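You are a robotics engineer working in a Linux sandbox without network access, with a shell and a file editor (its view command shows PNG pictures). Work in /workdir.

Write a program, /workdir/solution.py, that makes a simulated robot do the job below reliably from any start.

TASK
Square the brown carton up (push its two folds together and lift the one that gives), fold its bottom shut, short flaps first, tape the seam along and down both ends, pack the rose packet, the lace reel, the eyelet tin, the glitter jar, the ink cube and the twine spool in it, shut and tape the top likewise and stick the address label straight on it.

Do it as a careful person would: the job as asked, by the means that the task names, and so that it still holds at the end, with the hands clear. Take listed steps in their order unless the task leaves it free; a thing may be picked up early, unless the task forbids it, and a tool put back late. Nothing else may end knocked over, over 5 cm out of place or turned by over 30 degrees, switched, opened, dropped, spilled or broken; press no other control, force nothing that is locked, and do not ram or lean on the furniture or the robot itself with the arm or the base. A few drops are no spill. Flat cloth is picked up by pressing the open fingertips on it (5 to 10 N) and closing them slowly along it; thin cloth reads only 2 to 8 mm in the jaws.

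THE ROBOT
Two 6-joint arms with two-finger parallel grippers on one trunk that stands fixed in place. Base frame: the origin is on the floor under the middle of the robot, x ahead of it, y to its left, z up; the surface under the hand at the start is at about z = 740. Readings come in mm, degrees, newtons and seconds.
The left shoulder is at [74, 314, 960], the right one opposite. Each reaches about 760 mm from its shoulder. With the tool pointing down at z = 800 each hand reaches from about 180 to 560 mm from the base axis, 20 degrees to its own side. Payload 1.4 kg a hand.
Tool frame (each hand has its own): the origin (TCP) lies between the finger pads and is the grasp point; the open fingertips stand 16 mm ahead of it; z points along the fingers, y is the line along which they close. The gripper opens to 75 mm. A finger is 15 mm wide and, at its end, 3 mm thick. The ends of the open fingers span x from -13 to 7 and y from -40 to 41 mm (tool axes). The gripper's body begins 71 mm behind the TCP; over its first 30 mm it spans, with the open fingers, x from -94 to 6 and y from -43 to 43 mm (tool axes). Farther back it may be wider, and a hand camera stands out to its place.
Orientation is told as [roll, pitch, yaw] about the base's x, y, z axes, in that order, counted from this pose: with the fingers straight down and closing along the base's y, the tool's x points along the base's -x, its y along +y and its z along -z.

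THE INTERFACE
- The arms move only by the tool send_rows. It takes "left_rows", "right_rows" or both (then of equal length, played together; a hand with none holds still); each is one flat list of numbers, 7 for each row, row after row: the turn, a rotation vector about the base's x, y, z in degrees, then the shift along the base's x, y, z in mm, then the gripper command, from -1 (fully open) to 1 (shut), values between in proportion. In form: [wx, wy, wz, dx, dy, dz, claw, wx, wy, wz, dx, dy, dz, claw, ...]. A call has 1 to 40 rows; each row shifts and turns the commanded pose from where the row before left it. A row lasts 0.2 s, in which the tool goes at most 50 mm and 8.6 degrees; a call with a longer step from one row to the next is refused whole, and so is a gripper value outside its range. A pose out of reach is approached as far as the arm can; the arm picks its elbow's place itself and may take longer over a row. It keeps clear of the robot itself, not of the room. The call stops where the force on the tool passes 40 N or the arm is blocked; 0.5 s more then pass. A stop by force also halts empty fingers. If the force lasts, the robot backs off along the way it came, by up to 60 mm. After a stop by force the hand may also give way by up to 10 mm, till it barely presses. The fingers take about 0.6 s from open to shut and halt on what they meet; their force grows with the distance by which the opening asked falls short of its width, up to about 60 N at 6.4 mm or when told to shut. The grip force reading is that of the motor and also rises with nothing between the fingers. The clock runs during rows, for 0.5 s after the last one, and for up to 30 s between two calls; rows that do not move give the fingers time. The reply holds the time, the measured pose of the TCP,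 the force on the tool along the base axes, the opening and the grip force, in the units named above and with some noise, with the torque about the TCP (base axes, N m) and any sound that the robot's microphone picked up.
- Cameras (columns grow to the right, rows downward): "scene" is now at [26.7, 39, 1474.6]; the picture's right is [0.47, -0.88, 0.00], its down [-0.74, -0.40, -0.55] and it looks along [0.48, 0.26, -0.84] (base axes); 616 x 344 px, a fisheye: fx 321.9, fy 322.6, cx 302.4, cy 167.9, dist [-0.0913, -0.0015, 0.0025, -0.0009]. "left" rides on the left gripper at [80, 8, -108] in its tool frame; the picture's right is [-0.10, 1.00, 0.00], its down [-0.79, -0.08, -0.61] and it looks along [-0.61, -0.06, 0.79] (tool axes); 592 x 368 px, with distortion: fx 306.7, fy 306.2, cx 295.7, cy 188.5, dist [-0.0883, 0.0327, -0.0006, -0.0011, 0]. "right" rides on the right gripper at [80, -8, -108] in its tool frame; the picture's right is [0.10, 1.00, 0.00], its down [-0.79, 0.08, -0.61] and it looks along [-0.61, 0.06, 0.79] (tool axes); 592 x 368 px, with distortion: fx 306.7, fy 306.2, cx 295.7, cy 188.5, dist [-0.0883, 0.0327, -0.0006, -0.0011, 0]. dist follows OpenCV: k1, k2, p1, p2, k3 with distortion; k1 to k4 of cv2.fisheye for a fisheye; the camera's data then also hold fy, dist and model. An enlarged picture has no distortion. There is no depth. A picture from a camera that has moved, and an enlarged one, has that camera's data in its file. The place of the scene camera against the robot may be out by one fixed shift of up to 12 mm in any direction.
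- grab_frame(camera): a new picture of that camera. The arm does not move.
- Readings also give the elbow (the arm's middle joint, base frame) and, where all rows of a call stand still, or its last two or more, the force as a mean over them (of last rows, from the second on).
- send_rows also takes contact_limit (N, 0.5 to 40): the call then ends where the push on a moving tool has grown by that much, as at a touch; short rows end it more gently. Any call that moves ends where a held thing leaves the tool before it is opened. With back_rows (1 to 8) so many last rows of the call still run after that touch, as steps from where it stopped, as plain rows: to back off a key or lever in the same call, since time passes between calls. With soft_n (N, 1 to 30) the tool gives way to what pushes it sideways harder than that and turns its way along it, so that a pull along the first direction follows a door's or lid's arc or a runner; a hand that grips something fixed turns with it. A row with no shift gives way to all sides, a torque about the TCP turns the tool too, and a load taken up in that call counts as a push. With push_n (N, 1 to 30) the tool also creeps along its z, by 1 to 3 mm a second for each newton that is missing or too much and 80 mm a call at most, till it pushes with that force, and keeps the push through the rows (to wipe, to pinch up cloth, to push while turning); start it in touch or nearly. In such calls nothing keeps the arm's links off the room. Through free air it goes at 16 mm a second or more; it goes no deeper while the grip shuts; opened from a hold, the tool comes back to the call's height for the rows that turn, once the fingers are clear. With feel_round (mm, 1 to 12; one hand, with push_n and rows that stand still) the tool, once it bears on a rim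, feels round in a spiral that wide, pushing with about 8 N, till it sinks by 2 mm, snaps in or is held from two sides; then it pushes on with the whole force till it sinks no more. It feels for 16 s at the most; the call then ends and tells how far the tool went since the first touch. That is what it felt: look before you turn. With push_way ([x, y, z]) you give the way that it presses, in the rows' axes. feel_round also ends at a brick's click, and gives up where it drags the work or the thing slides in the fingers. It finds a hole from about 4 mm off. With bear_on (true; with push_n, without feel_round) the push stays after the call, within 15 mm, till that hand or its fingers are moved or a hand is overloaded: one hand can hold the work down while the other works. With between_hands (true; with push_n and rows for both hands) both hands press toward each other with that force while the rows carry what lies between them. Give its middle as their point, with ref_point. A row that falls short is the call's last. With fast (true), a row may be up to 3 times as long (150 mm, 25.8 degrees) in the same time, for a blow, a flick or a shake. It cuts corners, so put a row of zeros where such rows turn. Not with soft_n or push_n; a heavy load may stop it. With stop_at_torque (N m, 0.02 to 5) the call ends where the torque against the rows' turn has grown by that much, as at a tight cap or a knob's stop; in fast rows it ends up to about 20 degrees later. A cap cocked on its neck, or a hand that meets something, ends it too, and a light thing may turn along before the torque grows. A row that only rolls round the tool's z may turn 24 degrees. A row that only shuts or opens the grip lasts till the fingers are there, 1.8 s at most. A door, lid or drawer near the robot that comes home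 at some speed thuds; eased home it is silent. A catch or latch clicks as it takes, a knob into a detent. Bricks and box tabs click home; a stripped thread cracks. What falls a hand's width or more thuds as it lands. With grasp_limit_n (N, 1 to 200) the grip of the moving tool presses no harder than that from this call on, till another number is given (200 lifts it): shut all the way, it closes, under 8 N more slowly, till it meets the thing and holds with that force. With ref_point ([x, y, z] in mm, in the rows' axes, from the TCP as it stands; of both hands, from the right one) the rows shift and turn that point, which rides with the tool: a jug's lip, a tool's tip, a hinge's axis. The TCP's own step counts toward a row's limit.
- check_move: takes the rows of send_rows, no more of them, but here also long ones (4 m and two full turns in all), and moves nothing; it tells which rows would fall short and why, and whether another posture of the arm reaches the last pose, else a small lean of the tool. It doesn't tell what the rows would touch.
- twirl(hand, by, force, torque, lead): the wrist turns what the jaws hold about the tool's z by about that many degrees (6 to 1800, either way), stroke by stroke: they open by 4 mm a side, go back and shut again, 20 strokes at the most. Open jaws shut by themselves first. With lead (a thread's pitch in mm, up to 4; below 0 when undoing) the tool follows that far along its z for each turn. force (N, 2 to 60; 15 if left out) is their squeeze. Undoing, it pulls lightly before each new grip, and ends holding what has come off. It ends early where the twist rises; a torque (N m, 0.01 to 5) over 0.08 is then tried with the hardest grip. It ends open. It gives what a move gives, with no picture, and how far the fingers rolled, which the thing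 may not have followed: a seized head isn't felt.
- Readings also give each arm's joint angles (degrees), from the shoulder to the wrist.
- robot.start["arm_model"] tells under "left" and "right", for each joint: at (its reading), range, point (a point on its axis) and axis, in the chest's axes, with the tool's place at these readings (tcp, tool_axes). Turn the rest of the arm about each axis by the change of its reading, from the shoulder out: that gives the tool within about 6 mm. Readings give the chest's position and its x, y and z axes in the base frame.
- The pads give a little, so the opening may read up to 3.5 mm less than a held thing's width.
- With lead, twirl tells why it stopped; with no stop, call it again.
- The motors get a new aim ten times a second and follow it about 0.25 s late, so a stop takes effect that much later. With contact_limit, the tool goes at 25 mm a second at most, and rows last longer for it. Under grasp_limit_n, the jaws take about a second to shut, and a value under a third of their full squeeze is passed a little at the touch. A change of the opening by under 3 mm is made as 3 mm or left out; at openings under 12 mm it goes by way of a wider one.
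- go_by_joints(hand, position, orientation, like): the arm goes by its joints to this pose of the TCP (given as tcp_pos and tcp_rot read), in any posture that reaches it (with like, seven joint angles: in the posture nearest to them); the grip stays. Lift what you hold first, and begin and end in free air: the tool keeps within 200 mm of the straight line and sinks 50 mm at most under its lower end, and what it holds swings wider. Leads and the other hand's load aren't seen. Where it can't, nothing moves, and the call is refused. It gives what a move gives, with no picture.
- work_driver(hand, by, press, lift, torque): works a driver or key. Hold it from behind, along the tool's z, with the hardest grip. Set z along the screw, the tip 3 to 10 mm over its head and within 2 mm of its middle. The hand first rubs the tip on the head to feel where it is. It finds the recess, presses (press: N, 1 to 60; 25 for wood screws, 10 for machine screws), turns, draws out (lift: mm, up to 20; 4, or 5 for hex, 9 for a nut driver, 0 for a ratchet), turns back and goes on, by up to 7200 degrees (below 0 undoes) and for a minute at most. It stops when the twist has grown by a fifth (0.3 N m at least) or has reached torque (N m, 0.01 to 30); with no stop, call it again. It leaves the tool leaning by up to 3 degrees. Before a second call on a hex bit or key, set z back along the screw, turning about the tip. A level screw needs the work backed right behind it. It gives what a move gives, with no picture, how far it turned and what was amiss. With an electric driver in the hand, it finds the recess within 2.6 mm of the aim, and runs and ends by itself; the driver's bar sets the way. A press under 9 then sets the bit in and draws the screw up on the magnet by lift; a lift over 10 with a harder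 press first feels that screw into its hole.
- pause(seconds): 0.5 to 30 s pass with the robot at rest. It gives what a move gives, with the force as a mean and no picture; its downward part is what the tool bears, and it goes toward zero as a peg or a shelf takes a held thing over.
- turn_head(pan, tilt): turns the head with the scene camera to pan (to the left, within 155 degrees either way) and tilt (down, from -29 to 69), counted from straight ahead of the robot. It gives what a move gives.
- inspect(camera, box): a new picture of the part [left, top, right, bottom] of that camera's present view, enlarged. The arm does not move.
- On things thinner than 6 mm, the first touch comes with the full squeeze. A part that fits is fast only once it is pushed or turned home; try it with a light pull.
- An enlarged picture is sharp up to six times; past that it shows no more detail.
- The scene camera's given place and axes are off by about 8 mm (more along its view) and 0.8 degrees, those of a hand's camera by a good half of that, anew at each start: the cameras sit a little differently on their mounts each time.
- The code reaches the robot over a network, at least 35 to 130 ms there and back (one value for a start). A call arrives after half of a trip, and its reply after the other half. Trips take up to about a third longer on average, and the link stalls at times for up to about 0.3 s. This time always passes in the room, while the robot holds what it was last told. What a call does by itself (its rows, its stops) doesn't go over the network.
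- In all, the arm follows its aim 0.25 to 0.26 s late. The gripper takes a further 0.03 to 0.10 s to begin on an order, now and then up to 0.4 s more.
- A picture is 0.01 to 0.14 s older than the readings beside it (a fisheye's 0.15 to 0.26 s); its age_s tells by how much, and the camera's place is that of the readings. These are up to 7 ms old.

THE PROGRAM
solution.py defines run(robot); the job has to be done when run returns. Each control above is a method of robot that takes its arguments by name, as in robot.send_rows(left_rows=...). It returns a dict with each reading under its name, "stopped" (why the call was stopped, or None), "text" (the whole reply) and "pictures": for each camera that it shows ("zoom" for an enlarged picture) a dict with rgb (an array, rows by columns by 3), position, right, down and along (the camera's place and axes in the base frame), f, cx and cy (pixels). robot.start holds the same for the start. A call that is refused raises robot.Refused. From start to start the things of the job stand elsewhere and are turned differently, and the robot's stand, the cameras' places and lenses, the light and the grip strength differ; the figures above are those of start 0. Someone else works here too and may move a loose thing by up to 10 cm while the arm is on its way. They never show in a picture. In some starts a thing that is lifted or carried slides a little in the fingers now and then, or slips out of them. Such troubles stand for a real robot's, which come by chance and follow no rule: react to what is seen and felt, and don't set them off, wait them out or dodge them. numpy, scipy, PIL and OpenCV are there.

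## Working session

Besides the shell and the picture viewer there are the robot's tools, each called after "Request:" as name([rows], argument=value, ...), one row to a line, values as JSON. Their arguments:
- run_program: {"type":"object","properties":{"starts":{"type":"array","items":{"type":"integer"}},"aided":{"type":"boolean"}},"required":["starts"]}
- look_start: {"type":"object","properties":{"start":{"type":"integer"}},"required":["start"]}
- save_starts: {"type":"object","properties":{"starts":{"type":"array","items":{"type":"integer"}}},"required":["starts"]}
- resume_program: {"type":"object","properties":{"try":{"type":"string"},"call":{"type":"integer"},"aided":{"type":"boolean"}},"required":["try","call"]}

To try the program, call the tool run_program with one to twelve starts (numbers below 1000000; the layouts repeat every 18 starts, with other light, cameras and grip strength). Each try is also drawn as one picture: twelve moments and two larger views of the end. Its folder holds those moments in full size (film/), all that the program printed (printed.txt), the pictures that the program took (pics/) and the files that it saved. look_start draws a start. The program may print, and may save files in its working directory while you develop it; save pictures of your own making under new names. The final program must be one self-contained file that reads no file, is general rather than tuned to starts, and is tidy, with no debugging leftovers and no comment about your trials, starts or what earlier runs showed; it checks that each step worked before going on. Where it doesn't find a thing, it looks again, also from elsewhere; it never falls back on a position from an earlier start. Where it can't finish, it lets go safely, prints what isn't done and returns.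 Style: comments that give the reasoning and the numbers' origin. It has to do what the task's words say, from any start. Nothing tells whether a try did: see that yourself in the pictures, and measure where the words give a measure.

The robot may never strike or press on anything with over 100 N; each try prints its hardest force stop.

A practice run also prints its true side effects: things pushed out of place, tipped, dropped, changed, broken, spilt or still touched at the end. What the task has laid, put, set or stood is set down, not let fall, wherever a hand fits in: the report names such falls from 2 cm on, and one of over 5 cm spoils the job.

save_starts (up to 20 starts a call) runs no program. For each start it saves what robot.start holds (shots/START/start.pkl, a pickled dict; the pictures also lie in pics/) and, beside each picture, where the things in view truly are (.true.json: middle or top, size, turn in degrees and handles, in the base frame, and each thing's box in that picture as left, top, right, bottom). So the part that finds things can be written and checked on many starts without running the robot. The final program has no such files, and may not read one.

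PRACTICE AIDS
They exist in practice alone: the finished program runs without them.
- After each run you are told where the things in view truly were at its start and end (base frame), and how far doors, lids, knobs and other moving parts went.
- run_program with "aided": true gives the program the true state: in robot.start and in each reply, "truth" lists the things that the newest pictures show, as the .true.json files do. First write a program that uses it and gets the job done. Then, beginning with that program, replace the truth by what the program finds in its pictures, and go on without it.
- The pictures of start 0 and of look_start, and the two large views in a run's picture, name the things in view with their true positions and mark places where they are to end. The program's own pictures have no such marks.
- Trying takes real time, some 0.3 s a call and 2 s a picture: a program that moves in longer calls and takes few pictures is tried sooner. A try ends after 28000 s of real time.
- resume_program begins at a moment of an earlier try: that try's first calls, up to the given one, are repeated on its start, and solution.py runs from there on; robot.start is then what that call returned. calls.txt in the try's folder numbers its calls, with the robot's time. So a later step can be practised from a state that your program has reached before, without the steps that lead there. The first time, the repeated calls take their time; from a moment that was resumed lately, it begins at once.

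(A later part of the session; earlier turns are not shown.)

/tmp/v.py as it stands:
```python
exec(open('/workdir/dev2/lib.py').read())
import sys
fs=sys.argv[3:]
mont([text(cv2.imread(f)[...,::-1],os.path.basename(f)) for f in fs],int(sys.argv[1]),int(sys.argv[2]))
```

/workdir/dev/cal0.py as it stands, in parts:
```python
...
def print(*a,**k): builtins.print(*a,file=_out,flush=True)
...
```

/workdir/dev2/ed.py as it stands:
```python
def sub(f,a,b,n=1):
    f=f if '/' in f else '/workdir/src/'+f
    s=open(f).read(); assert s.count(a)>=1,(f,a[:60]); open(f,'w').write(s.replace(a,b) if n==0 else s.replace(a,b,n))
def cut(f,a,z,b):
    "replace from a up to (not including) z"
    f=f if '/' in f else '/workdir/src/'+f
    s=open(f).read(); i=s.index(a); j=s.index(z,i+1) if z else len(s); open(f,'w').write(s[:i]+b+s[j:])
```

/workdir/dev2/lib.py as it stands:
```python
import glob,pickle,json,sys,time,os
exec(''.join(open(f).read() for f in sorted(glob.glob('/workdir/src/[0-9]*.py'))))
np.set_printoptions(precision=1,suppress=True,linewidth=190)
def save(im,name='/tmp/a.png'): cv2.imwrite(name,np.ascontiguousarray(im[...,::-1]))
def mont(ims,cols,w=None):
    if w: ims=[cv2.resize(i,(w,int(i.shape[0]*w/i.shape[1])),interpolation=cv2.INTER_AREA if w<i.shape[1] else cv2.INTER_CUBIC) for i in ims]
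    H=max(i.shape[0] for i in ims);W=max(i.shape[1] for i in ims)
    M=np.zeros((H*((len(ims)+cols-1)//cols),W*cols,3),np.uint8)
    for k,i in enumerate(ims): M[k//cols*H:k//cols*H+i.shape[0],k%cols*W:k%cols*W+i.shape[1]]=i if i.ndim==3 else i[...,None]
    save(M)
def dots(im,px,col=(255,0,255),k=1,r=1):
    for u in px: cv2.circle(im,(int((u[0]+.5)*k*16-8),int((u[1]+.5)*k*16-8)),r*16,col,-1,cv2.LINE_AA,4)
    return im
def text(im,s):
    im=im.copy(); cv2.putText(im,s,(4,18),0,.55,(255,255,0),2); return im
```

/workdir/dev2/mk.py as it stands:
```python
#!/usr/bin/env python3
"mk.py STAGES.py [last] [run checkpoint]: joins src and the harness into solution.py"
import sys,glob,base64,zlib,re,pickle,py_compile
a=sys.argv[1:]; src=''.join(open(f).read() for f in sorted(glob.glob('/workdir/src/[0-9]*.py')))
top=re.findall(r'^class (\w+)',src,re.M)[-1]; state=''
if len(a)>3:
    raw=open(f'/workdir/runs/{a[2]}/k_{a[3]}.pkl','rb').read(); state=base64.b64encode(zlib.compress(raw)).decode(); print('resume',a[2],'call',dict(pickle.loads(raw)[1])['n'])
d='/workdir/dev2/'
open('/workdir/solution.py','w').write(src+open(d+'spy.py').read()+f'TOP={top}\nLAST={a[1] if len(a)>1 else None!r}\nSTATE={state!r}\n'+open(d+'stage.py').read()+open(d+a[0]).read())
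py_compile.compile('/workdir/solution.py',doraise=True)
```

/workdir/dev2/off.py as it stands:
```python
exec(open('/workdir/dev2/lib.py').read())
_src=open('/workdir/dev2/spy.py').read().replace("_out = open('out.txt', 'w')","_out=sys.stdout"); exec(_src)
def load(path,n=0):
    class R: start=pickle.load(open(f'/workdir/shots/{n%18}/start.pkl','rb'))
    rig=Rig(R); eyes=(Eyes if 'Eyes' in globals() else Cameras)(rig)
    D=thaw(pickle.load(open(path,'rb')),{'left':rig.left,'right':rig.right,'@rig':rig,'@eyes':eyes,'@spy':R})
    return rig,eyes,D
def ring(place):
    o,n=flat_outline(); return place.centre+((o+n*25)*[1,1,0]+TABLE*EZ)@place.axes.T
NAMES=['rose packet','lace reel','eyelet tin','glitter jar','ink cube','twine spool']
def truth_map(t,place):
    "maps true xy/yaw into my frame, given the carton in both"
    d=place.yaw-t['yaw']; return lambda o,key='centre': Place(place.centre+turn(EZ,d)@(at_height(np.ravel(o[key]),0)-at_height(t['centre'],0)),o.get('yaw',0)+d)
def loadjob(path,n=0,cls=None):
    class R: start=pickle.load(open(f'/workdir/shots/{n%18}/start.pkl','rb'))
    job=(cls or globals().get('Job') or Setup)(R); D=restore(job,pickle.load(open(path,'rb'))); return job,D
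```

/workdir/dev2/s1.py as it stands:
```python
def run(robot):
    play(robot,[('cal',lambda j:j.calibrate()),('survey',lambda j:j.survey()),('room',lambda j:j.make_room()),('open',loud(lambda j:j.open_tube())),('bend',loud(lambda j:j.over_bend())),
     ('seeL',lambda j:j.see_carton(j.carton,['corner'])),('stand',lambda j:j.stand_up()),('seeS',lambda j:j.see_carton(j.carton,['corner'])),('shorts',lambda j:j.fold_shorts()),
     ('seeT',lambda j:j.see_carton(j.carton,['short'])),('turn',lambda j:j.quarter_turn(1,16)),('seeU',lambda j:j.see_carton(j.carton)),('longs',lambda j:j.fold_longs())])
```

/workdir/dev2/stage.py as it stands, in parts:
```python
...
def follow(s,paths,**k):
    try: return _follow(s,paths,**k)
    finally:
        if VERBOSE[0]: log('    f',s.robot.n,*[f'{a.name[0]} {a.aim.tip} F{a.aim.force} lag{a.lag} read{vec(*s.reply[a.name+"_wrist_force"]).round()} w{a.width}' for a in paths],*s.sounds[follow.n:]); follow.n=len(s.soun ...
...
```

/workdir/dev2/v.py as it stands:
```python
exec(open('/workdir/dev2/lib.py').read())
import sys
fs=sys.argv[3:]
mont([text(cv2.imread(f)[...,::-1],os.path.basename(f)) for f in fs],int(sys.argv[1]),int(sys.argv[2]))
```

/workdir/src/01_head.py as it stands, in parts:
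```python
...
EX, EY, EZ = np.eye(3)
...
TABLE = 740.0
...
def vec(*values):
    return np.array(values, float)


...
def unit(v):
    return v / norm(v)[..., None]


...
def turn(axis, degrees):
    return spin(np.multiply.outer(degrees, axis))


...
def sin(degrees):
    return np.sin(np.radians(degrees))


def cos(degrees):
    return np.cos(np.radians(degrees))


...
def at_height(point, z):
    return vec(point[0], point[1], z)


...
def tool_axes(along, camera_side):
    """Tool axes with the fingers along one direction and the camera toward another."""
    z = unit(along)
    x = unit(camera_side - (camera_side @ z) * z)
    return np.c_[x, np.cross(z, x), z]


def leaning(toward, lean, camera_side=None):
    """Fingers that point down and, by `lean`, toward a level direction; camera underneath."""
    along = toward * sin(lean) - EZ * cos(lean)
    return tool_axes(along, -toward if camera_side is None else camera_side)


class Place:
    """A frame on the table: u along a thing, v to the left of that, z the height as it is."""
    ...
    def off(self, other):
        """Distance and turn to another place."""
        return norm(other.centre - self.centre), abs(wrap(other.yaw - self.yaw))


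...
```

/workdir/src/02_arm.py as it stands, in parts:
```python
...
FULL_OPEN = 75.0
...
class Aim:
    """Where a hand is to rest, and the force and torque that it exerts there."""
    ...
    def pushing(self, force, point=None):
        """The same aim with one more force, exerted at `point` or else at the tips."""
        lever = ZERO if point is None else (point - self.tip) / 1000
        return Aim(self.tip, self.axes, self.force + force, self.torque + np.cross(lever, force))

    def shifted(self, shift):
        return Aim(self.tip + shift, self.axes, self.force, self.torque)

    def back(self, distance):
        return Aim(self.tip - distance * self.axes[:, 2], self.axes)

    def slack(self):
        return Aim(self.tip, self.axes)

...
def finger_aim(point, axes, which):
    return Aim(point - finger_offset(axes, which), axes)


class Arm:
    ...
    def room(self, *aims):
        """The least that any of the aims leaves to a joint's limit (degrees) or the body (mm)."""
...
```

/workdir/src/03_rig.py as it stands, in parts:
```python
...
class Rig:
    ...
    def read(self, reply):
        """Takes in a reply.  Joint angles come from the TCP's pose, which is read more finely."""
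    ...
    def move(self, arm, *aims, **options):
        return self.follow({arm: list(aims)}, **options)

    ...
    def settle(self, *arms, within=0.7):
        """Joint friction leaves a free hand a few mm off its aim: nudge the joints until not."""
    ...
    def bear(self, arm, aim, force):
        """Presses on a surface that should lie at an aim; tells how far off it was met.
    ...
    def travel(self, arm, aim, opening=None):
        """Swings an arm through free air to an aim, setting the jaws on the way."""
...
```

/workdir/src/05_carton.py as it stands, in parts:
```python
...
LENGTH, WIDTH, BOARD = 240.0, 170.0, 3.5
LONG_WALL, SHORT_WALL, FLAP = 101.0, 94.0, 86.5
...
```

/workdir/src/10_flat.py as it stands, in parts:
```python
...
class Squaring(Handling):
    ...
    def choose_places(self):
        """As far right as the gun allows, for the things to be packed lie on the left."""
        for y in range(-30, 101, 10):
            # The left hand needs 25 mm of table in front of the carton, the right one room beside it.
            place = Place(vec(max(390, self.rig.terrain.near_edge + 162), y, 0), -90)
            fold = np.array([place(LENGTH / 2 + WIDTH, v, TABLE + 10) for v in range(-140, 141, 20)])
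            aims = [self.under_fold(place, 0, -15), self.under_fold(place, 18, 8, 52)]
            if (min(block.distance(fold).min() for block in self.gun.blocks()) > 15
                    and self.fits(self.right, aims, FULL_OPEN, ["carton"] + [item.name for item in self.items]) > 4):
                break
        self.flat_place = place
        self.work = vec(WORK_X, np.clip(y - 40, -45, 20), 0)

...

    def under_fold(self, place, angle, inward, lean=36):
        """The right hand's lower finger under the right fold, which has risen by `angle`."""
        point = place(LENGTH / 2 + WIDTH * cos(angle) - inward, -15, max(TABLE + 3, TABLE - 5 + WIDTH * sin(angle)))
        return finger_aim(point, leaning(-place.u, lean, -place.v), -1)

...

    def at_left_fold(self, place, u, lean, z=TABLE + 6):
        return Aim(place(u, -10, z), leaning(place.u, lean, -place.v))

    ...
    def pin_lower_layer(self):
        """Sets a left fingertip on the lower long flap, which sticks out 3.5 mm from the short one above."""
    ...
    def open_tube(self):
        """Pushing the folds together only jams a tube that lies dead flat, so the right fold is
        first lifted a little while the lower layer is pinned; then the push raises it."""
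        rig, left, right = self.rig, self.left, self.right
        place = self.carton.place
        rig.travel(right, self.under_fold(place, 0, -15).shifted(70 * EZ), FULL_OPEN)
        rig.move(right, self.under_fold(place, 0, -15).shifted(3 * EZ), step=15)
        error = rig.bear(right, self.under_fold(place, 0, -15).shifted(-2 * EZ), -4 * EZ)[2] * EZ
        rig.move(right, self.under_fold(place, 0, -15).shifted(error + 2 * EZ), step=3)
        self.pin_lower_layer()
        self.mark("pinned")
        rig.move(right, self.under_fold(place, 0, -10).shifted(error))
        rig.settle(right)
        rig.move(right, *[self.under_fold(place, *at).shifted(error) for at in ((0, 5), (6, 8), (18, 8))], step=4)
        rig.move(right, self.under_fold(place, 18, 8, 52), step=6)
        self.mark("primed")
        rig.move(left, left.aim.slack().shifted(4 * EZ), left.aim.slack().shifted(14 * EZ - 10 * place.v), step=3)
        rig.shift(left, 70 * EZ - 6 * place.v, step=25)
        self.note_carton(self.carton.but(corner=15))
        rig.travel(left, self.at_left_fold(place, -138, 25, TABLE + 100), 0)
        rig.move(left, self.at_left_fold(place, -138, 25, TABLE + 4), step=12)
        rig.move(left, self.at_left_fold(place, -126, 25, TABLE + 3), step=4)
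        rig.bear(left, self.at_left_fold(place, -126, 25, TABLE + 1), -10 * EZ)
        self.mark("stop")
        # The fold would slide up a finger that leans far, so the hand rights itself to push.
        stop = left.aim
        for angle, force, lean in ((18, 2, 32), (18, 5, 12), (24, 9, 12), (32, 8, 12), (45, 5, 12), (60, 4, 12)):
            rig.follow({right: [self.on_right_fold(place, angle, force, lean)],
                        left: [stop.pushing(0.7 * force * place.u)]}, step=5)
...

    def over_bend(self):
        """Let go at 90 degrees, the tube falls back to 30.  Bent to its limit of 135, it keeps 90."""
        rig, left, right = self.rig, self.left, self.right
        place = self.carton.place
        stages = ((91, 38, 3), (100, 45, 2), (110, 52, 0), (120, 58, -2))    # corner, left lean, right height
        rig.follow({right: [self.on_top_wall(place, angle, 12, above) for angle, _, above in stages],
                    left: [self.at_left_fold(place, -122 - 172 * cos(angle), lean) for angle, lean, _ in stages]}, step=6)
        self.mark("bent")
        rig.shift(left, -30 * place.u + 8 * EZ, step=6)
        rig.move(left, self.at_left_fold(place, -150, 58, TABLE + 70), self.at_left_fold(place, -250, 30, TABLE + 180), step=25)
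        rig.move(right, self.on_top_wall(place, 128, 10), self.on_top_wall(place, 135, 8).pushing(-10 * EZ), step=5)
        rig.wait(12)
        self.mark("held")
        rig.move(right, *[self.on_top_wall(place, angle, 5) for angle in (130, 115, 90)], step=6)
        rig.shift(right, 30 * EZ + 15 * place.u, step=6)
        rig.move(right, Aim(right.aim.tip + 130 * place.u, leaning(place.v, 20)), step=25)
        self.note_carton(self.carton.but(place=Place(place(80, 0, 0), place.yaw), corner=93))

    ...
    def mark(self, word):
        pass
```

```bash
cd /workdir; sed -n '/@ primed/,$p' runs/060_start0/out.txt
```

```text
  @ primed 141 t256 [397.0, 35.0, 742.0] -90.0 0 lw=14.9 | l [-0.3 -1.3  0.7] F[ 2. -1. 11.] w74.2 | r [ 0.4 -6.5 -6.2] F[ 3. -2. -3.] w75.0
    f 142 l [284.6  -1.3 782.4] F[0. 0. 0.] lag[0.8 0.6 0.3] read[ 1.  1. -2.] w74.8
    f 143 l [278.6  -1.2 852.4] F[0. 0. 0.] lag[-0.9  0.5 -0.6] read[ 1. -0. -2.] w74.8
    f 145 l [381.2 168.4 744. ] F[0. 0. 0.] lag[ 1.8 -0.3 -2.4] read[1. 2. 1.] w0.0
    f 146 l [381.1 156.4 743. ] F[0. 0. 0.] lag[ 1.   9.3 -2.1] read[ 3. 11. 13.] w0.0
    f 147 l [381.1 156.4 739. ] F[ 0.  0. -3.] lag[-0.   9.2  1.5] read[ 2. 10. 19.] w0.0
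    f 148 l [381.1 165.5 740.5] F[  0.   0. -10.] lag[0.5 1.3 1. ] read[ 1.  3. 16.] w0.0
  @ stop 149 t273 [395.0, 41.0, 751.0] -90.0 5 lw=4.8 | l [0.5 1.3 1. ] F[ 1.  3. 16.] w0.0 | r [ 0.5 -3.8 -3.3] F[-0. -1. -1.] w75.0
    f 150 r [ 372.2 -211.2  806.2] F[ 0.   2.  -0.2] lag[-1.   1.6  1.3] read[-0.  0. -1.] w75.0 l [381.1 165.5 740.5] F[ -0.   -1.4 -10. ] lag[0.6 1.3 1.2] read[ 3.  4. 14.] w0.0
  @ a18 151 t276 [395.0, 50.0, 742.0] -90.0 0 | l [0.6 1.3 1.2] F[ 3.  4. 14.] w0.0 | r [-1.   1.6  1.3] F[-0.  0. -1.] w75.0
    f 152 r [ 372.2 -211.1  793.6] F[ 0.   5.  -0.6] lag[-0.4 11.5  3.1] read[ 1. -0.  0.] w75.0 l [381.1 165.5 740.5] F[ -0.   -3.5 -10. ] lag[0.6 1.4 1. ] read[ 2.  6. 16.] w0.0
  @ a18 153 t280 [395.0, 50.0, 742.0] -90.0 0 | l [0.6 1.4 1. ] F[ 2.  6. 16.] w0.0 | r [-0.4 11.5  3.1] F[ 1. -0.  0.] w75.0
    f 154 r [ 372.2 -204.8  810.3] F[ 0.   8.9 -1.4] lag[ 0.8 20.7  2.9] read[ 0. -0. -1.] w75.0 l [381.1 165.5 740.5] F[ -0.   -6.3 -10. ] lag[0.6 1.6 0.9] read[ 3.  9. 15.] w0.0
  @ a24 155 t281 [395.0, 50.0, 742.0] -90.0 0 | l [0.6 1.6 0.9] F[ 3.  9. 15.] w0.0 | r [ 0.8 20.7  2.9] F[ 0. -0. -1.] w75.0
    f 156 r [ 372.3 -193.6  831.2] F[ 0.   7.8 -1.7] lag[ 1.2 19.3  2.3] read[ 1.  0. -2.] w75.0 l [381.1 165.5 740.5] F[ -0.   -5.6 -10. ] lag[0.6 1.7 1. ] read[ 3.  8. 14.] w0.0
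  @ a32 157 t283 [395.0, 50.0, 742.0] -90.0 0 | l [0.6 1.7 1. ] F[ 3.  8. 14.] w0.0 | r [ 1.2 19.3  2.3] F[ 1.  0. -2.] w75.0
    f 158 r [ 372.3 -169.7  861.3] F[ 0.   4.8 -1.5] lag[ 0.1 11.2  1.7] read[ 0. -0. -1.] w75.0 l [381.1 165.5 740.5] F[ -0.   -3.5 -10. ] lag[0.6 1.1 1.4] read[ 2.  6. 14.] w0.0
  @ a45 159 t285 [395.0, 50.0, 742.0] -90.0 0 | l [0.6 1.1 1.4] F[ 2.  6. 14.] w0.0 | r [ 0.1 11.2  1.7] F[ 0. -0. -1.] w75.0
    f 160 r [ 372.4 -134.5  888.3] F[ 0.   3.7 -1.6] lag[0.3 8.2 2.9] read[-3. -1. -0.] w75.0 l [381.1 165.5 740.5] F[ -0.   -2.8 -10. ] lag[0.6 0.9 1.4] read[-1.  6. 16.] w0.0
  @ a60 161 t288 [395.0, 50.0, 742.0] -90.0 0 | l [0.6 0.9 1.4] F[-1.  6. 16.] w0.0 | r [0.3 8.2 2.9] F[-3. -1. -0.] w75.0
    f 162 r [372.6 -49.5 911.1] F[ 0.   2.5 -1.7] lag[1.3 3.9 1.2] read[-4. -2. -1.] w75.0 l [381.1 154.4 746. ] F[-0. -2.  0.] lag[ 1.3 -3.9  0.7] read[-3. -1.  2.] w0.0
  @ square 163 t292 [394.0, 33.0, 742.0] -89.0 0 | l [ 1.3 -3.9  0.7] F[-3. -1.  2.] w0.0 | r [1.3 3.9 1.2] F[-4. -2. -1.] w75.0
== open call 163 t292
    f 164 r [382.6 -57.8 884.8] F[0. 0. 0.] lag[-1.  -0.9  2.6] read[-0.  1.  0.] w75.0 l [380.9  66.4 746. ] F[0. 0. 0.] lag[ 1.  -1.3  0.5] read[0. 0. 2.] w0.0
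  @ bent 165 t296 [396.0, -50.0, 742.0] -89.0 0 | l [ 1.  -1.3  0.5] F[0. 0. 2.] w0.0 | r [-1.  -0.9  2.6] F[-0.  1.  0.] w75.0
    f 166 l [381.   96.4 754. ] F[0. 0. 0.] lag[ 1.6  0.5 -3.4] read[ 0.  0. -2.] w0.0
    f 167 l [381.4 280.4 920. ] F[0. 0. 0.] lag[ 0.5 -0.  -3.6] read[5. 1. 0.] w0.0
    f 168 r [382.6 -58.2 862.2] F[  0.   0. -10.] lag[ 0.4 -6.4 -4.5] read[-4. -2. -0.] w75.0
  @ held 170 t316 [396.0, -50.0, 742.0] -89.0 0 | l [ 0.9 -0.  -2.6] F[ 0.  0. -0.] w0.0 | r [ 0.6 -6.4 -4.8] F[-0. -1.  0.] w75.0
    f 171 r [382.6 -58.5 914.6] F[0. 0. 0.] lag[-1.7 -2.2 -0.8] read[-3. -3. -2.] w75.0
    f 172 r [382.6 -73.5 944.6] F[0. 0. 0.] lag[-1.3 -1.5 -0. ] read[-2. -2. -2.] w75.0
    f 173 r [ 382.2 -203.5  944.6] F[0. 0. 0.] lag[-3.  -2.9  1.8] read[3. 2. 0.] w75.0
== bend call 173 t323
Traceback (most recent call last):
  File "solution.py", line 1892, in play
  File "solution.py", line 1898, in <lambda>
  File "solution.py", line 1870, in see_carton
  File "solution.py", line 1660, in see_carton
<run_path>.Trouble: the carton does not look as it should
  @ fail 179 t330 [396.0, -50.0, 742.0] -89.0 0
== fail call 179 t330
real 135
```

```bash
cd /workdir/dev2; cat > /tmp/e.py <<'E'
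exec(open('/workdir/dev2/ed.py').read())
cut('10_flat.py','''    def under_fold''','''    def at_left_fold''','''    def under_fold(self, place, angle, depth, lean, force=0):
        """The right hand's lower finger, reaching `depth` past the right fold as that rises by `angle`.

        Any force goes toward the left fold; one that went higher would only tip the whole tube.
        """
        axes = leaning(-place.u, lean, -place.v)
        fold = place(LENGTH / 2 + (WIDTH + 2) * cos(angle), -15, TABLE + BOARD + WIDTH * sin(angle))
        point = fold + axes @ vec(0, -3, depth)
        point[2] = max(point[2], TABLE + 3)
        return finger_aim(point, axes, -1).pushing(force * unit(place(-LENGTH / 2, -15, TABLE) - fold), point)

''')
sub('10_flat.py','''            aims = [self.under_fold(place, 0, -15), self.under_fold(place, 18, 8, 52)]''','''            aims = [self.under_fold(place, 0, -20, 36), self.under_fold(place, 16, 20, 52)]''')
cut('10_flat.py','''        rig.travel(right, self.under_fold(place, 0, -15).shifted(70''','''        self.mark("primed")''','''        beside = self.under_fold(place, 0, 0, 36).shifted(10 * place.u)
        rig.travel(right, beside.shifted(70 * EZ), FULL_OPEN)
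        rig.move(right, beside.shifted(3 * EZ), step=15)
        beside = beside.shifted(rig.bear(right, beside.shifted(-2 * EZ), -4 * EZ)[2] * EZ)
        rig.move(right, beside.shifted(2 * EZ), step=3)
        self.pin_lower_layer()
        self.mark("pinned")
        rig.move(right, beside.shifted(-6 * place.u))
        rig.settle(right)
        lifting = [self.under_fold(place, *at).pushing(2 * (EZ - place.u)) for at in ((6, 14, 36), (14, 20, 40), (16, 22, 52))]
        rig.move(right, beside.shifted(-19 * place.u), *lifting, step=4)
''')
cut('10_flat.py','''        rig.move(left, self.at_left_fold(place, -138, 25, TABLE + 4)''','''    def over_bend''','''        rig.move(left, self.at_left_fold(place, -138, 25, TABLE + 5), step=12)
        rig.settle(left)
        rig.move(left, self.at_left_fold(place, -124, 25, TABLE + 5).pushing(place.u), step=4)
        rig.bear(left, self.at_left_fold(place, -124, 25, TABLE + 1), -10 * EZ)
        self.mark("stop")
        # The fold would slide up a finger that leans far, so the hand rights itself to push.
        stop = left.aim
        for angle, lean, force in ((16, 35, 3), (16, 12, 6), (24, 12, 9), (32, 12, 8), (45, 12, 5), (60, 12, 4)):
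            rig.follow({right: [self.under_fold(place, angle, 18, lean, force)],
                        left: [stop.pushing(0.7 * force * place.u)]}, step=5)
            self.mark(f"a{angle}")
        rig.follow({right: [self.under_fold(place, angle, 14, 12, 3) for angle in (75, 90)],
                    left: [self.at_left_fold(place, -124, lean).pushing(2 * place.u) for lean in (30, 36)]}, step=6)
        self.mark("square")

''')
sub('10_flat.py','''        rig.move(left, left.aim.slack().shifted(4 * EZ), left.aim.slack().shifted(14 * EZ - 10 * place.v), step=3)''','''        rig.follow({left: [left.aim.slack().shifted(shift) for shift in (4 * EZ, 14 * EZ - 10 * place.v)],
                    right: [right.aim.slack()]}, step=3)''')
E
python3 /tmp/e.py; ./mk.py s1.py longs 058_start0 room
```

```text
resume 058_start0 call 117
```

Request:
resume_program(try="058_start0", call=117, aided=true)

```text
start 0: the program ran to its end; ended at 349 s after 69 calls; force stops 0; side effects: order box back bottom is still touched; picture: runs/061_start0/film.png
truly, at the start (base frame, mm): brown carton middle [405.0, 35.0, 742.0], turned -90.0 degrees; rose packet middle [387.0, 220.0, 757.0], turned 75.0 degrees; brown carton inside top [360.0, 35.0, 828.0], turned -90.0 degrees; lace reel middle [267.0, 219.0, 753.0], turned 16.0 degrees; eyelet tin middle [332.0, 386.0, 753.0], turned 11.0 degrees; glitter jar middle [620.0, 325.0, 759.0], turned 45.0 degrees; ink cube middle [603.0, 218.0, 752.0], turned 109.0 degrees; twine spool middle [607.0, 117.0, 759.0], turned -140.0 degrees; address label middle [640.0, -180.0, 815.0], turned -90.0 degrees; brown carton back bottom flap middle [311.0, -135.0, 752.0], turned to 0.0 degrees (shut 90.0, open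 0.0); brown carton front bottom flap middle [311.0, 35.0, 742.0], turned to 0.0 degrees (shut 90.0, open 0.0); brown carton left bottom flap middle [315.0, 70.0, 749.0], turned to 0.0 degrees (shut 90.0, open 0.0); brown carton back wall middle [405.0, -135.0, 752.0], turned to 178.0 degrees (shut 90.0, open 0.0); brown carton left wall middle [405.0, 70.0, 749.0], turned to 2.0 degrees (shut 90.0, open 0.0); brown carton back top flap middle [499.0, -135.0, 752.0], turned to 0.0 degrees (shut 90.0, open 0.0); second stapler arm middle [417.0, 485.0, 781.0], turned to -0.0 degrees (shut 0.0, open 9.0)
truly, at the end (base frame, mm): rose packet middle [439.0, 373.0, 757.0], turned 11.0 degrees; eyelet tin middle [332.0, 386.0, 753.0], turned 11.0 degrees; glitter jar middle [620.0, 325.0, 759.0], turned 45.0 degrees; ink cube middle [603.0, 218.0, 752.0], turned 109.0 degrees; twine spool middle [471.0, 277.0, 759.0], turned -124.0 degrees; address label middle [640.0, -180.0, 815.0], turned -90.0 degrees; brown carton back bottom flap middle [311.0, -65.0, 922.0], turned to -8.6 degrees (shut 90.0, open 0.0); brown carton back wall middle [404.0, -61.0, 915.0], turned to 86.2 degrees (shut 90.0, open 0.0); brown carton right bottom flap middle [319.0, -192.0, 828.0], turned to -0.1 degrees (shut 90.0, open 0.0); brown carton left bottom flap middle [310.0, 51.0, 828.0], turned to -0.0 degrees (shut 90.0, open 0.0); brown carton front bottom flap middle [311.0, -77.0, 742.0], turned to 0.3 degrees (shut 90.0, open 0.0); brown carton right wall middle [409.0, -189.0, 829.0], turned to 93.8 degrees (shut 90.0, open 0.0); brown carton left wall middle [399.0, 55.0, 828.0], turned to 93.8 degrees (shut 90.0, open 0.0); brown carton back top flap middle [498.0, -58.0, 915.0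], turned to 0.0 degrees (shut 90.0, open 0.0); brown carton right top flap middle [499.0, -185.0, 828.0], turned to -0.0 degrees (shut 90.0, open 0.0); brown carton left top flap middle [489.0, 58.0, 828.0], turned to 0.8 degrees (shut 90.0, open 0.0)
truly, parts that move: brown carton back bottom flap turns from 90 (shut) to 0 (open) degrees: 0 at the start, -8.6 to 0.4 on the way, -8.6 at the end; brown carton front bottom flap turns from 90 (shut) to 0 (open) degrees: 0 at the start, -0.1 to 0.3 on the way, 0.3 at the end; brown carton left bottom flap turns from 90 (shut) to 0 (open) degrees: 0 at the start, 0 to 0 on the way, -0 at the end; brown carton back wall turns from 90 (shut) to 0 (open) degrees: 178 at the start, 45 to 178 on the way, 86.2 at the end; brown carton left wall turns from 90 (shut) to 0 (open) degrees: 2 at the start, 2 to 135 on the way, 93.8 at the end; brown carton back top flap turns from 90 (shut) to 0 (open) degrees: 0 at the start, 0 to 0 on the way, 0 at the end; second stapler arm turns from 0 (shut) to 9 (open) degrees: -0 at the start, -0 to -0 on the way, -0 at the end; brown carton front top flap turns from 90 (shut) to 0 (open) degrees: 0 at the start, 0 to 0.6 on the way, 0.6 at the end
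```

```bash
cd /workdir; sed -n '/@ pinned/,$p' runs/061_start0/out.txt
```

```text
  @ pinned 134 t247 [395.0, 33.0, 742.0] -90.0 0 | l [-1.5 -1.4  0.4] F[ 2. -0. 15.] w74.0 | r [ 0.1  0.1 -0.9] F[ 0. -0. -0.] w75.0
    f 135 r [ 372.2 -236.5  765.8] F[0. 0. 0.] lag[-1.4 -0.1 -0.9] read[ 2. -0. -1.] w75.0
    f 136 r [ 372.2 -236.5  765.8] F[0. 0. 0.] lag[ 1.  -0.6  0.4] read[-4.  1.  3.] w75.0
    f 137 r [ 372.2 -236.5  765.8] F[0. 0. 0.] lag[-0.   0.4  0.5] read[ 1. -0.  0.] w75.0
    f 138 r [ 372.2 -215.4  805.2] F[0. 2. 2.] lag[ 1.3 -2.  -2.2] read[ 4. -3. -3.] w75.0
  @ primed 139 t255 [394.0, 37.0, 742.0] -89.0 0 lw=14.2 | l [-1.5 -0.1  0.5] F[ 0.  1. 14.] w74.0 | r [ 1.3 -2.  -2.2] F[ 4. -3. -3.] w75.0
    f 140 l [284.2  -2.4 782. ] F[0. 0. 0.] lag[-0.3  0.1  0.5] read[ 1. -1. -2.] w74.8 r [ 372.2 -215.4  805.2] F[0. 0. 0.] lag[ 1.8 -2.2 -2.7] read[-3.  2. -0.] w75.0
    f 141 l [278.2  -2.3 852. ] F[0. 0. 0.] lag[ 1.2  2.4 -1.1] read[ 0.  1. -2.] w74.8
    f 143 l [381.2 168.4 745. ] F[0. 0. 0.] lag[ 0.2  0.  -1.2] read[ 0. -0.  2.] w0.0
    f 144 l [381.2 168.4 745. ] F[0. 0. 0.] lag[ 0.4 -0.1 -1. ] read[-2.  1.  1.] w0.0
    f 145 l [381.2 168.4 745. ] F[0. 0. 0.] lag[-0.   0.7 -0.3] read[ 1. -1. -1.] w0.0
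    f 146 l [381.2 168.4 745. ] F[0. 0. 0.] lag[-0.3  0.2 -0.2] read[-1.  1. -1.] w0.0
    f 147 l [381.1 154.4 745. ] F[-0. -1.  0.] lag[-0.6 -0.4 -0. ] read[-2.  2. -1.] w0.0
    f 148 l [381.1 154.4 739. ] F[ 0.  0. -3.] lag[-0.8 -0.6  2.4] read[1. 2. 8.] w0.0
    f 149 l [380.3 153.8 741.4] F[  0.   0. -10.] lag[0.2 0.1 0.7] read[-1.  1.  9.] w0.0
  @ stop 150 t273 [394.0, 38.0, 750.0] -89.0 4 lw=4.8 | l [0.2 0.1 0.7] F[-1.  1.  9.] w0.0 | r [ 2.3 -2.3 -2.7] F[-1.  0. -0.] w75.0
    f 151 r [ 372.2 -215.1  796.3] F[ 0.   3.  -0.4] lag[0.2 2.  1.6] read[-3. -1. -1.] w75.0 l [380.3 153.8 741.4] F[ -0.   -2.1 -10. ] lag[0.3 0.2 0.8] read[-1.  1.  9.] w0.0
  @ a16 152 t276 [393.0, 38.0, 752.0] -89.0 5 lw=4.8 | l [0.3 0.2 0.8] F[-1.  1.  9.] w0.0 | r [0.2 2.  1.6] F[-3. -1. -1.] w75.0
    f 153 r [ 372.2 -216.   780.2] F[ 0.   6.  -0.7] lag[-1.1  3.   0.4] read[ 2. -5.  1.] w75.0 l [380.3 153.8 741.4] F[ -0.   -4.2 -10. ] lag[0.4 0.3 0.9] read[-0.  4.  7.] w0.0
  @ a16 154 t280 [393.0, 38.0, 751.0] -89.0 5 lw=4.8 | l [0.4 0.3 0.9] F[-0.  4.  7.] w0.0 | r [-1.1  3.   0.4] F[ 2. -5.  1.] w75.0
    f 155 r [ 372.2 -207.8  802.5] F[ 0.   8.9 -1.6] lag[-1.3 -1.9 -1.5] read[  3. -10.   1.] w75.0 l [380.3 153.8 741.4] F[ -0.   -6.3 -10. ] lag[0.4 0.5 0.6] read[-0.  5.  6.] w0.0
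  @ a24 156 t282 [393.0, 39.0, 757.0] -89.0 7 lw=4.9 | l [0.4 0.5 0.6] F[-0.  5.  6.] w0.0 | r [-1.3 -1.9 -1.5] F[  3. -10.   1.] w75.0
    f 157 r [ 372.3 -196.5  823.5] F[ 0.   7.8 -1.9] lag[-2.6 -8.9 -2.8] read[ -0. -11.  -1.] w75.0 l [380.3 153.8 741.4] F[ -0.   -5.6 -10. ] lag[0.3 0.6 0.3] read[-2.  5. 10.] w0.0
  @ a32 158 t284 [392.0, 40.0, 763.0] -89.0 10 lw=5.2 | l [0.3 0.6 0.3] F[-2.  5. 10.] w0.0 | r [-2.6 -8.9 -2.8] F[ -0. -11.  -1.] w75.0
    f 159 r [ 372.3 -172.3  853.6] F[ 0.   4.7 -1.6] lag[ -4.  -16.4  -0.3] read[ -2. -13.   3.] w75.0 l [380.3 153.8 741.4] F[ -0.   -3.5 -10. ] lag[0.2 0.9 0.7] read[2. 3. 9.] w0.0
  @ a45 160 t286 [392.0, 40.0, 760.0] -90.0 9 lw=21.5 | l [0.2 0.9 0.7] F[2. 3. 9.] w0.0 | r [ -4.  -16.4  -0.3] F[ -2. -13.   3.] w75.0
    f 161 r [ 372.4 -136.6  880.6] F[ 0.   3.6 -1.7] lag[ -8.5 -28.5   5.4] read[ -1. -26.  17.] w75.2 l [380.3 153.8 741.4] F[ -0.   -2.8 -10. ] lag[0.3 0.9 0.6] read[-2.  3.  9.] w0.0
  @ a60 162 t288 [391.0, 40.0, 762.0] -90.0 10 lw=34.2 | l [0.3 0.9 0.6] F[-2.  3.  9.] w0.0 | r [ -8.5 -28.5   5.4] F[ -1. -26.  17.] w75.2
    f 163 r [372.6 -51.5 907.3] F[ 0.   2.4 -1.8] lag[-2.8  6.9  4.3] read[-3. -4.  1.] w75.0 l [381.1 154.4 746. ] F[-0. -2.  0.] lag[ 1.2  4.1 -2.7] read[ 1.  1. -2.] w0.0
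  @ square 164 t292 [393.0, 41.0, 745.0] -90.0 0 lw=91.9 | l [ 1.2  4.1 -2.7] F[ 1.  1. -2.] w0.0 | r [-2.8  6.9  4.3] F[-3. -4.  1.] w75.0
== open call 164 t292
    f 165 r [382.6 -57.8 884.8] F[0. 0. 0.] lag[-4.5 -0.2  3.2] read[-2. -1.  2.] w75.0 l [380.9  66.4 746. ] F[0. 0. 0.] lag[ 2.7  3.4 -2.4] read[-1.  2. -0.] w0.0
  @ bent 166 t297 [400.0, -46.0, 744.0] -88.0 1 lw=120.9 rw=120.9 | l [ 2.7  3.4 -2.4] F[-1.  2. -0.] w0.0 | r [-4.5 -0.2  3.2] F[-2. -1.  2.] w75.0
    f 167 l [381.   96.4 754. ] F[0. 0. 0.] lag[-1.2 -0.9 -0.2] read[ 1.  0. -2.] w0.0
    f 168 l [381.4 280.4 920. ] F[0. 0. 0.] lag[-0.3 -1.7 -0.2] read[ 2.  1. -1.] w0.0
    f 169 r [382.6 -58.2 862.2] F[  0.   0. -10.] lag[0.3 2.7 0.7] read[-3. -1.  3.] w75.0
  @ held 171 t316 [405.0, -74.0, 742.0] -88.0 0 rw=135 | l [-0.7 -1.3  0.4] F[ 1.  0. -0.] w0.0 | r [0.4 2.9 0.8] F[-1. -0.  5.] w75.0
    f 172 r [382.6 -58.5 914.6] F[0. 0. 0.] lag[-2.3 -0.2 -1.2] read[-0. -0. -2.] w75.0
    f 173 r [382.6 -73.5 944.6] F[0. 0. 0.] lag[-0.9  0.7  0.1] read[ 0.  1. -1.] w75.0
    f 174 r [ 382.2 -203.5  944.6] F[0. 0. 0.] lag[-1.2  0.5  1.5] read[ 2.  0. -2.] w75.0
== bend call 174 t323
  see 178 [401.8 -76.8] -88.6 corner 93.6 [0.6 0.5] [0.9 0. ] score 0.98 off 29 1
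  @ seen 179 t330
== seeL call 179 t330
  @ pinched 185 t349 bbf=-8.6 rw=93.8 lw=93.8 | l [ 2.1 -0.   8.7] F[-1. -1.  1.] w3.2
  File "solution.py", line 1901, in <lambda>
  File "solution.py", line 1713, in stand_up
  File "solution.py", line 423, in move
  File "solution.py", line 1852, in follow
  File "solution.py", line 412, in follow
<run_path>.Trouble: the left hand cannot reach [ 478.  -25. 1012.]
  @ fail 186 t349 bbf=-8.6 rw=93.8 lw=93.8 | l [ 2.1 -0.   8.7] F[-1. -1.  1.] w3.2
== fail call 186 t349
real 194
```

```bash
cd /workdir; sed -n '/^def run/,$p' runs/027_start0/solution.py; cat runs/027_start0/out.txt | cut -c1-200 | tail -22; cd runs/061_start0; python3 ../../dev2/v.py 2 700 c178.png m185*
```

```text
def run(robot):
    b=CBot(robot); b.st('a'); P=cframe(b); U=P(1,0,0)-P(0,0,0); V=P(0,1,0)-P(0,0,0)
    b.tgo('right',b.tip('right')+[0,-150,0],rpy(20,-20,0)); park(b,['right'])
    al=np.radians(38); R=rot(-U,12)@frame(np.cos(al)*V+np.sin(al)*U,x=np.sin(al)*V-np.cos(al)*U)
    tip=P(20,-137+30,913)
    b.tj('left',P(-30,-170,990),rot(-U,10)@R,-.3); b.st('b',['left'],True)
    exact(b,'left',tip-55*R[:,2],R); b.st('c',['left'],True); b.pic('left',tag='cl')
    b.tgo('left',tip,step=10); b.st('d',['left'],True)
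    b.tplay({'left':[(*b.tc['left'],1)]*6},grasp_limit_n=20); b.st('e',['left'],True); print(b.last['left_grasp_force'])
    C0=P(0,0,828); R0=rot(-U,12)
    rel=R0.T@(tip-C0)*0+(tip-C0); Rrel=R0.T@R
    def at(p,yaw,C): 
        M=rot(EZ,yaw)@rot(-U,p); return C+M@rel,M@Rrel
    for p,yaw in ((12,0),(25,0),(45,10),(65,35),(85,70),(90,92)):
        a=np.radians(p); C=A(400,-40,740+137*np.sin(a)+88*np.cos(a)+min(30,p-12))
        b.tgo('left',*at(p,yaw,C),step=15,turn=4); b.st(f'p{p}',['left'],True)
    for dz in (20,10,0,-4):
        b.tgo('left',*at(90,92,A(400,-40,877+dz)),step=5); b.st(f'z{dz}',['left'])
    b.tplay({'left':[(*b.tc['left'],-.2)]*4}); b.st('o',['left'],True)
    b.tby('left',-50*b.tc['left'][1][:,2],step=10); b.st('q',['left'],True)

a t114 [410.0, -51.0, 742.0] -92.0 0 bw=86.4 lw=93.6 rw=93.6
b t126 [409.0, -51.0, 742.0] -91.0 0 bw=98.5 lw=81.5 rw=81.5 | l [239.8 -14.5 987.5] e [-1.3  0.6 -2.6] F [1.2, 2.7, -1.2] w 48.5
c t128 [409.0, -51.0, 742.0] -91.0 0 bw=98.5 lw=81.5 rw=81.5 | l [261.2 -31.  921.9] e [-2.6  1.  -1.5] F [-0.6, -0.6, -0.4] w 48.5
d t130 [409.0, -51.0, 742.0] -91.0 0 bw=98.5 lw=81.5 rw=81.5 | l [302.  -66.4 913.6] e [-0.4  0.8  0.6] F [-0.2, 2.1, -0.5] w 48.5
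e t135 [409.0, -50.0, 742.0] -92.0 0 bbf=-8.7 bw=99.6 lw=80.4 rw=80.4 | l [302.5 -69.4 920.9] e [ 0.1 -2.2  7.9] F [0.7, 0.4, 2.8] w 3.2
20.3
p12 t137 [384.0, -37.0, 766.0] -91.0 11 bbf=-0.7 bw=99.3 lw=80.7 rw=80.7 | l [312.  -56.6 955.4] e [-0.4  0.3 -4.6] F [-0.2, -0.4, -3.6] w 3.0
p25 t138 [359.0, -37.0, 804.0] -92.0 25 bw=99.3 rw=80.7 | l [ 334.8  -55.8 1006.8] e [-3.4  2.1 -6.1] F [0.4, -0.3, 0.0] w 3.0
p45 t140 [334.0, -48.0, 860.0] -82.0 45 bw=99.2 rw=80.8 ftf=1.3 | l [ 383.8  -60.3 1060.1] e [-3.6  1.7 -4.8] F [-2.8, 4.4, -3.5] w 3.0
p65 t143 [333.0, -81.0, 886.0] -57.0 63 bbf=-1 bw=99.2 lw=80.8 rw=80.8 | l [ 434.8  -37.7 1061.1] e [-2.7  1.8 -3.2] F [-5.3, 5.8, -5.1] w 3.0
p85 t146 [365.0, -115.0, 892.0] -22.0 82 bbf=-2.2 bw=99.2 lw=80.8 rw=80.8 | l [ 444.6   24.8 1025.7] e [-2.2  2.4 -2.5] F [-4.1, 4.3, -4.6] w 3.0
p90 t148 [397.0, -120.0, 889.0] 0.0 87 bbf=-2.4 bw=99.2 lw=80.8 rw=80.8 | l [ 418.4   46.5 1010.8] e [-1.6  1.5 -3.2] F [-0.8, 2.6, -3.5] w 3.0
z20 t149 [396.0, -119.0, 879.0] 0.0 86 bbf=-2.4 bw=99.2 lw=80.8 rw=80.8 | l [ 417.6   48.2 1001.2] e [-2.4  3.2 -2.8] F [1.0, -0.9, -0.2] w 3.0
z10 t150 [398.0, -122.0, 877.0] 0.0 89 bbf=-0.9 bw=99.6 lw=80.4 rw=80.4 | l [418.6  47.3 992.5] e [-1.4  2.3 -1.5] F [-0.9, -0.2, -1.5] w 3.0
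z0 t152 [398.0, -123.0, 876.0] 0.0 90 bw=99.8 lw=80.2 rw=80.2 | l [419.2  47.9 986.9] e [-0.8  2.9  2.9] F [0.1, -2.3, 8.8] w 3.0
z-4 t152 [398.0, -124.0, 876.0] 0.0 90 bw=99.9 lw=80.1 rw=80.1 | l [419.9  48.2 986.3] e [-0.1  3.2  6.3] F [-1.5, -0.8, 12.0] w 3.2
o t155 [398.0, -124.0, 876.0] 0.0 90 bw=99.9 lw=80.1 rw=80.1 | l [419.7  48.5 986.4] e [-0.3  3.5  6.4] F [0.4, -0.5, 1.3] w 45.2
q t157 [398.0, -124.0, 876.0] 0.0 90 bw=99.9 lw=80.1 rw=80.1 | l [ 389.1   44.2 1018.2] e [-0.2 -0.8 -1.2] F [2.1, -3.2, 1.3] w 45.2
```

View /tmp/a.png

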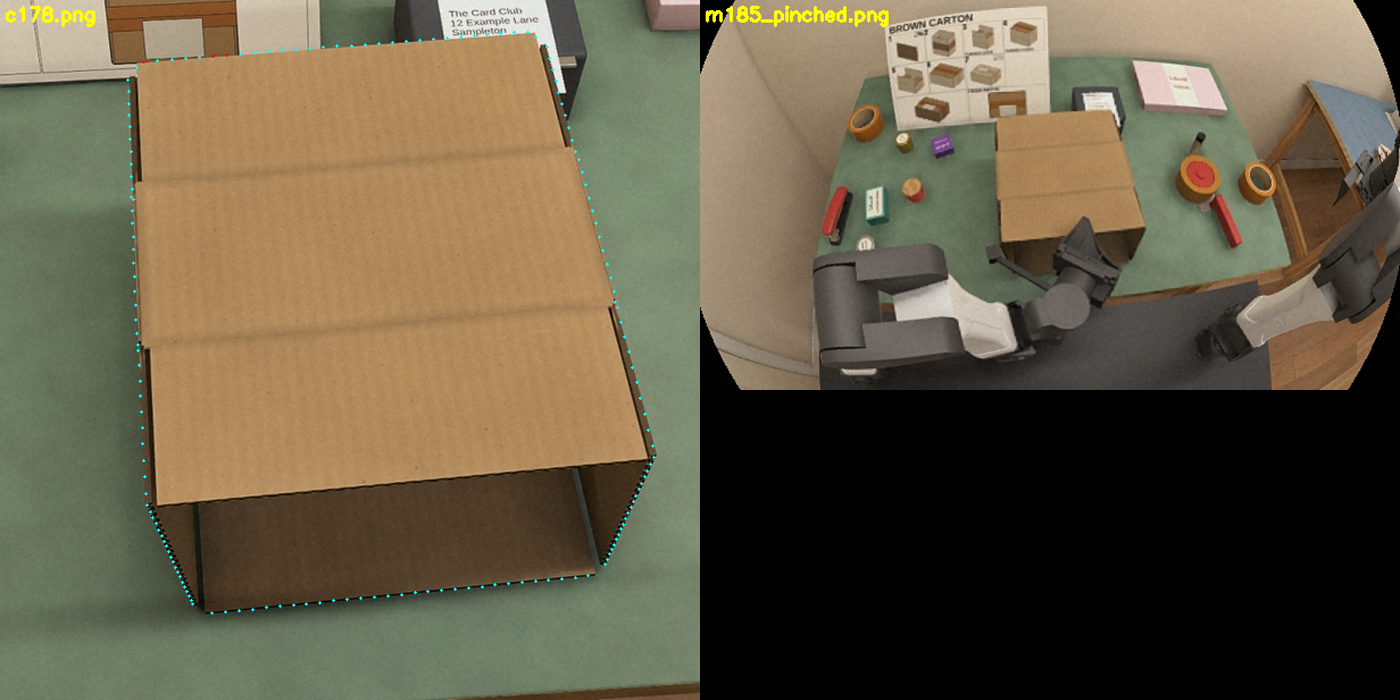

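```bash
cd /workdir/dev2; cat > /tmp/h.py <<'E'
exec(open('/workdir/dev2/off.py').read())
job,D=loadjob('/workdir/runs/061_start0/k_seeL.pkl',0,Folding)
arm=job.left
def path(place,work,al,u0,pitch,stages,corner=93.6,wyaw=-90):
    middle = place(WIDTH / 2 * cos(corner), 0, TABLE + BOARD + WIDTH / 2)
    tip = place(u0 + WIDTH * cos(corner), -110, TABLE + WIDTH * sin(corner) + 1.5 * BOARD)
    flat = tool_axes(place.v * cos(al) + place.u * sin(al), -place.u)
    def carrying(tipped, share, lift):
        rotation = turn(EZ, share * (wyaw - place.yaw)) @ turn(-place.u, tipped)
        height = TABLE + (LONG_WALL / 2 + FLAP) * sin(tipped) + (WIDTH / 2 + BOARD) * cos(tipped) + lift
        centre = at_height(middle + share * (work - middle), height)
        return Aim(centre + rotation @ (tip - middle), rotation @ flat).pushing(1.1 * EZ, centre)
    a=Aim(tip, turn(-place.u, pitch) @ flat); L=[carrying(*s) for s in stages]
    return [round(arm.room(x)) for x in [a.back(60),a]+L+[L[-1].back(60)]]
st=((12, 0, 8), (25, 0.3, 15), (45, 0.7, 20), (65, 1, 20), (85, 1, 20), (90, 1, 15))
for al,u0,pitch in ((38,20,12),(45,0,12),(50,-20,12),(50,0,12),(55,-20,12),(50,-20,6),(55,-20,0),(60,-20,0),(50,20,0),(60,20,0),(60,0,0)):
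    print(al,u0,pitch)
    for x,y,wy in ((400,-137,-45),(400,-77,-10),(400,-7,20),(470,-77,-10)): print('    ',path(Place(vec(x,y,0),-89),vec(395,wy,0),al,u0,pitch,st))
E
python3 /tmp/h.py
```

```text
38 20 12
     [18, 12, 43, 56, 65, 30, -4, -10, -17]
     [17, 11, 37, 46, 63, 38, 3, -4, -12]
     [8, 9, 21, 35, 60, 41, 8, 1, -10]
     [20, 23, 37, 51, 62, 38, 3, -4, -12]
45 0 12
     [15, 12, 35, 48, 63, 44, 10, 4, -2]
     [12, 10, 27, 38, 60, 49, 15, 9, -1]
     [-3, 3, 13, 28, 56, 47, 19, 12, 0]
     [11, 15, 31, 43, 59, 49, 15, 9, -1]
50 -20 12
     [11, 12, 30, 41, 61, 54, 20, 14, 7]
     [2, 6, 21, 31, 56, 53, 24, 17, 8]
     [-13, -6, 7, 23, 52, 50, 26, 20, 4]
     [4, 9, 27, 37, 57, 53, 24, 17, 8]
50 0 12
     [13, 12, 32, 45, 62, 51, 17, 11, 6]
     [5, 9, 25, 35, 58, 54, 22, 15, 8]
     [-7, -2, 11, 26, 54, 52, 25, 18, 7]
     [6, 12, 28, 40, 58, 54, 22, 15, 8]
55 -20 12
     [5, 11, 27, 38, 58, 53, 27, 21, 15]
     [-4, 2, 19, 29, 53, 49, 30, 24, 15]
     [-30, -11, 5, 22, 49, 46, 32, 25, 9]
     [0, 6, 25, 35, 56, 49, 30, 24, 15]
50 -20 6
     [-2, 5, 30, 41, 61, 54, 20, 14, 7]
     [-15, -6, 21, 31, 56, 53, 24, 17, 8]
     [-51, -22, 7, 23, 52, 50, 26, 20, 4]
     [-11, -1, 27, 37, 57, 53, 24, 17, 8]
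55 -20 0
     [-18, -7, 27, 38, 58, 53, 27, 21, 15]
     [-37, -19, 19, 29, 53, 49, 30, 24, 15]
     [-83, -40, 5, 22, 49, 46, 32, 25, 9]
     [-27, -12, 25, 35, 56, 49, 30, 24, 15]
60 -20 0
     [-21, -8, 24, 36, 55, 48, 34, 28, 23]
     [-41, -21, 17, 27, 50, 44, 34, 30, 21]
     [-89, -42, 5, 20, 47, 40, 32, 31, 14]
     [-28, -13, 23, 34, 54, 44, 34, 30, 21]
50 20 0
     [-7, 3, 33, 49, 63, 47, 14, 8, 4]
     [-20, -8, 28, 38, 61, 54, 19, 13, 7]
     [-44, -24, 15, 29, 56, 53, 23, 16, 9]
     [-15, -4, 30, 44, 59, 54, 19, 13, 7]
60 20 0
     [-12, -1, 27, 44, 61, 52, 29, 23, 21]
     [-27, -12, 23, 34, 55, 48, 33, 28, 23]
     [-56, -29, 11, 25, 50, 45, 35, 30, 23]
     [-19, -6, 25, 40, 58, 48, 33, 28, 23]
60 0 0
     [-17, -5, 25, 40, 58, 50, 32, 26, 22]
     [-33, -16, 21, 30, 53, 46, 35, 29, 23]
     [-71, -35, 8, 22, 49, 43, 34, 31, 19]
     [-23, -9, 24, 37, 56, 46, 35, 29, 23]
```

```bash
cd /workdir/dev2; sed -i 's/L\[-1\].back(60)/L[-1].shifted(35*EZ+70*EY)/; /^for al,u0,pitch/,$d' /tmp/h.py; cat >> /tmp/h.py <<'E'
for al,u0,pitch in ((45,0,12),(45,0,18),(45,20,18),(50,0,18),(50,20,18),(50,0,20),(48,10,16)):
    print(al,u0,pitch)
    for x,y,wy in ((400,-137,-45),(400,-77,-10),(400,-7,20),(470,-77,-10)): print('    ',path(Place(vec(x,y,0),-89),vec(395,wy,0),al,u0,pitch,st))
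E
python3 /tmp/h.py
```

```text
45 0 12
     [15, 12, 35, 48, 63, 44, 10, 4, 2]
     [12, 10, 27, 38, 60, 49, 15, 9, 2]
     [-3, 3, 13, 28, 56, 47, 19, 12, -1]
     [11, 15, 31, 43, 59, 49, 15, 9, 2]
45 0 18
     [28, 21, 35, 48, 63, 44, 10, 4, 2]
     [14, 20, 27, 38, 60, 49, 15, 9, 2]
     [-1, 10, 13, 28, 56, 47, 19, 12, -1]
     [19, 26, 31, 43, 59, 49, 15, 9, 2]
45 20 18
     [31, 22, 37, 52, 64, 40, 6, 0, 0]
     [19, 20, 32, 41, 61, 47, 12, 6, 2]
     [4, 14, 17, 31, 59, 48, 17, 10, 1]
     [23, 28, 33, 46, 60, 47, 12, 6, 2]
50 0 18
     [24, 21, 32, 45, 62, 51, 17, 11, 9]
     [10, 20, 25, 35, 58, 54, 22, 15, 8]
     [-4, 7, 11, 26, 54, 52, 25, 18, 4]
     [16, 22, 28, 40, 58, 54, 22, 15, 8]
50 20 18
     [27, 21, 33, 49, 63, 47, 14, 8, 7]
     [15, 20, 28, 38, 61, 54, 19, 13, 10]
     [0, 11, 15, 29, 56, 53, 23, 16, 7]
     [20, 24, 30, 44, 59, 54, 19, 13, 10]
50 0 20
     [25, 24, 32, 45, 62, 51, 17, 11, 9]
     [11, 23, 25, 35, 58, 54, 22, 15, 8]
     [-3, 8, 11, 26, 54, 52, 25, 18, 4]
     [17, 25, 28, 40, 58, 54, 22, 15, 8]
48 10 16
     [24, 18, 34, 48, 63, 46, 12, 6, 5]
     [14, 17, 28, 38, 60, 52, 18, 11, 7]
     [-2, 10, 13, 28, 56, 51, 21, 15, 4]
     [18, 21, 30, 43, 59, 52, 18, 11, 7]
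```

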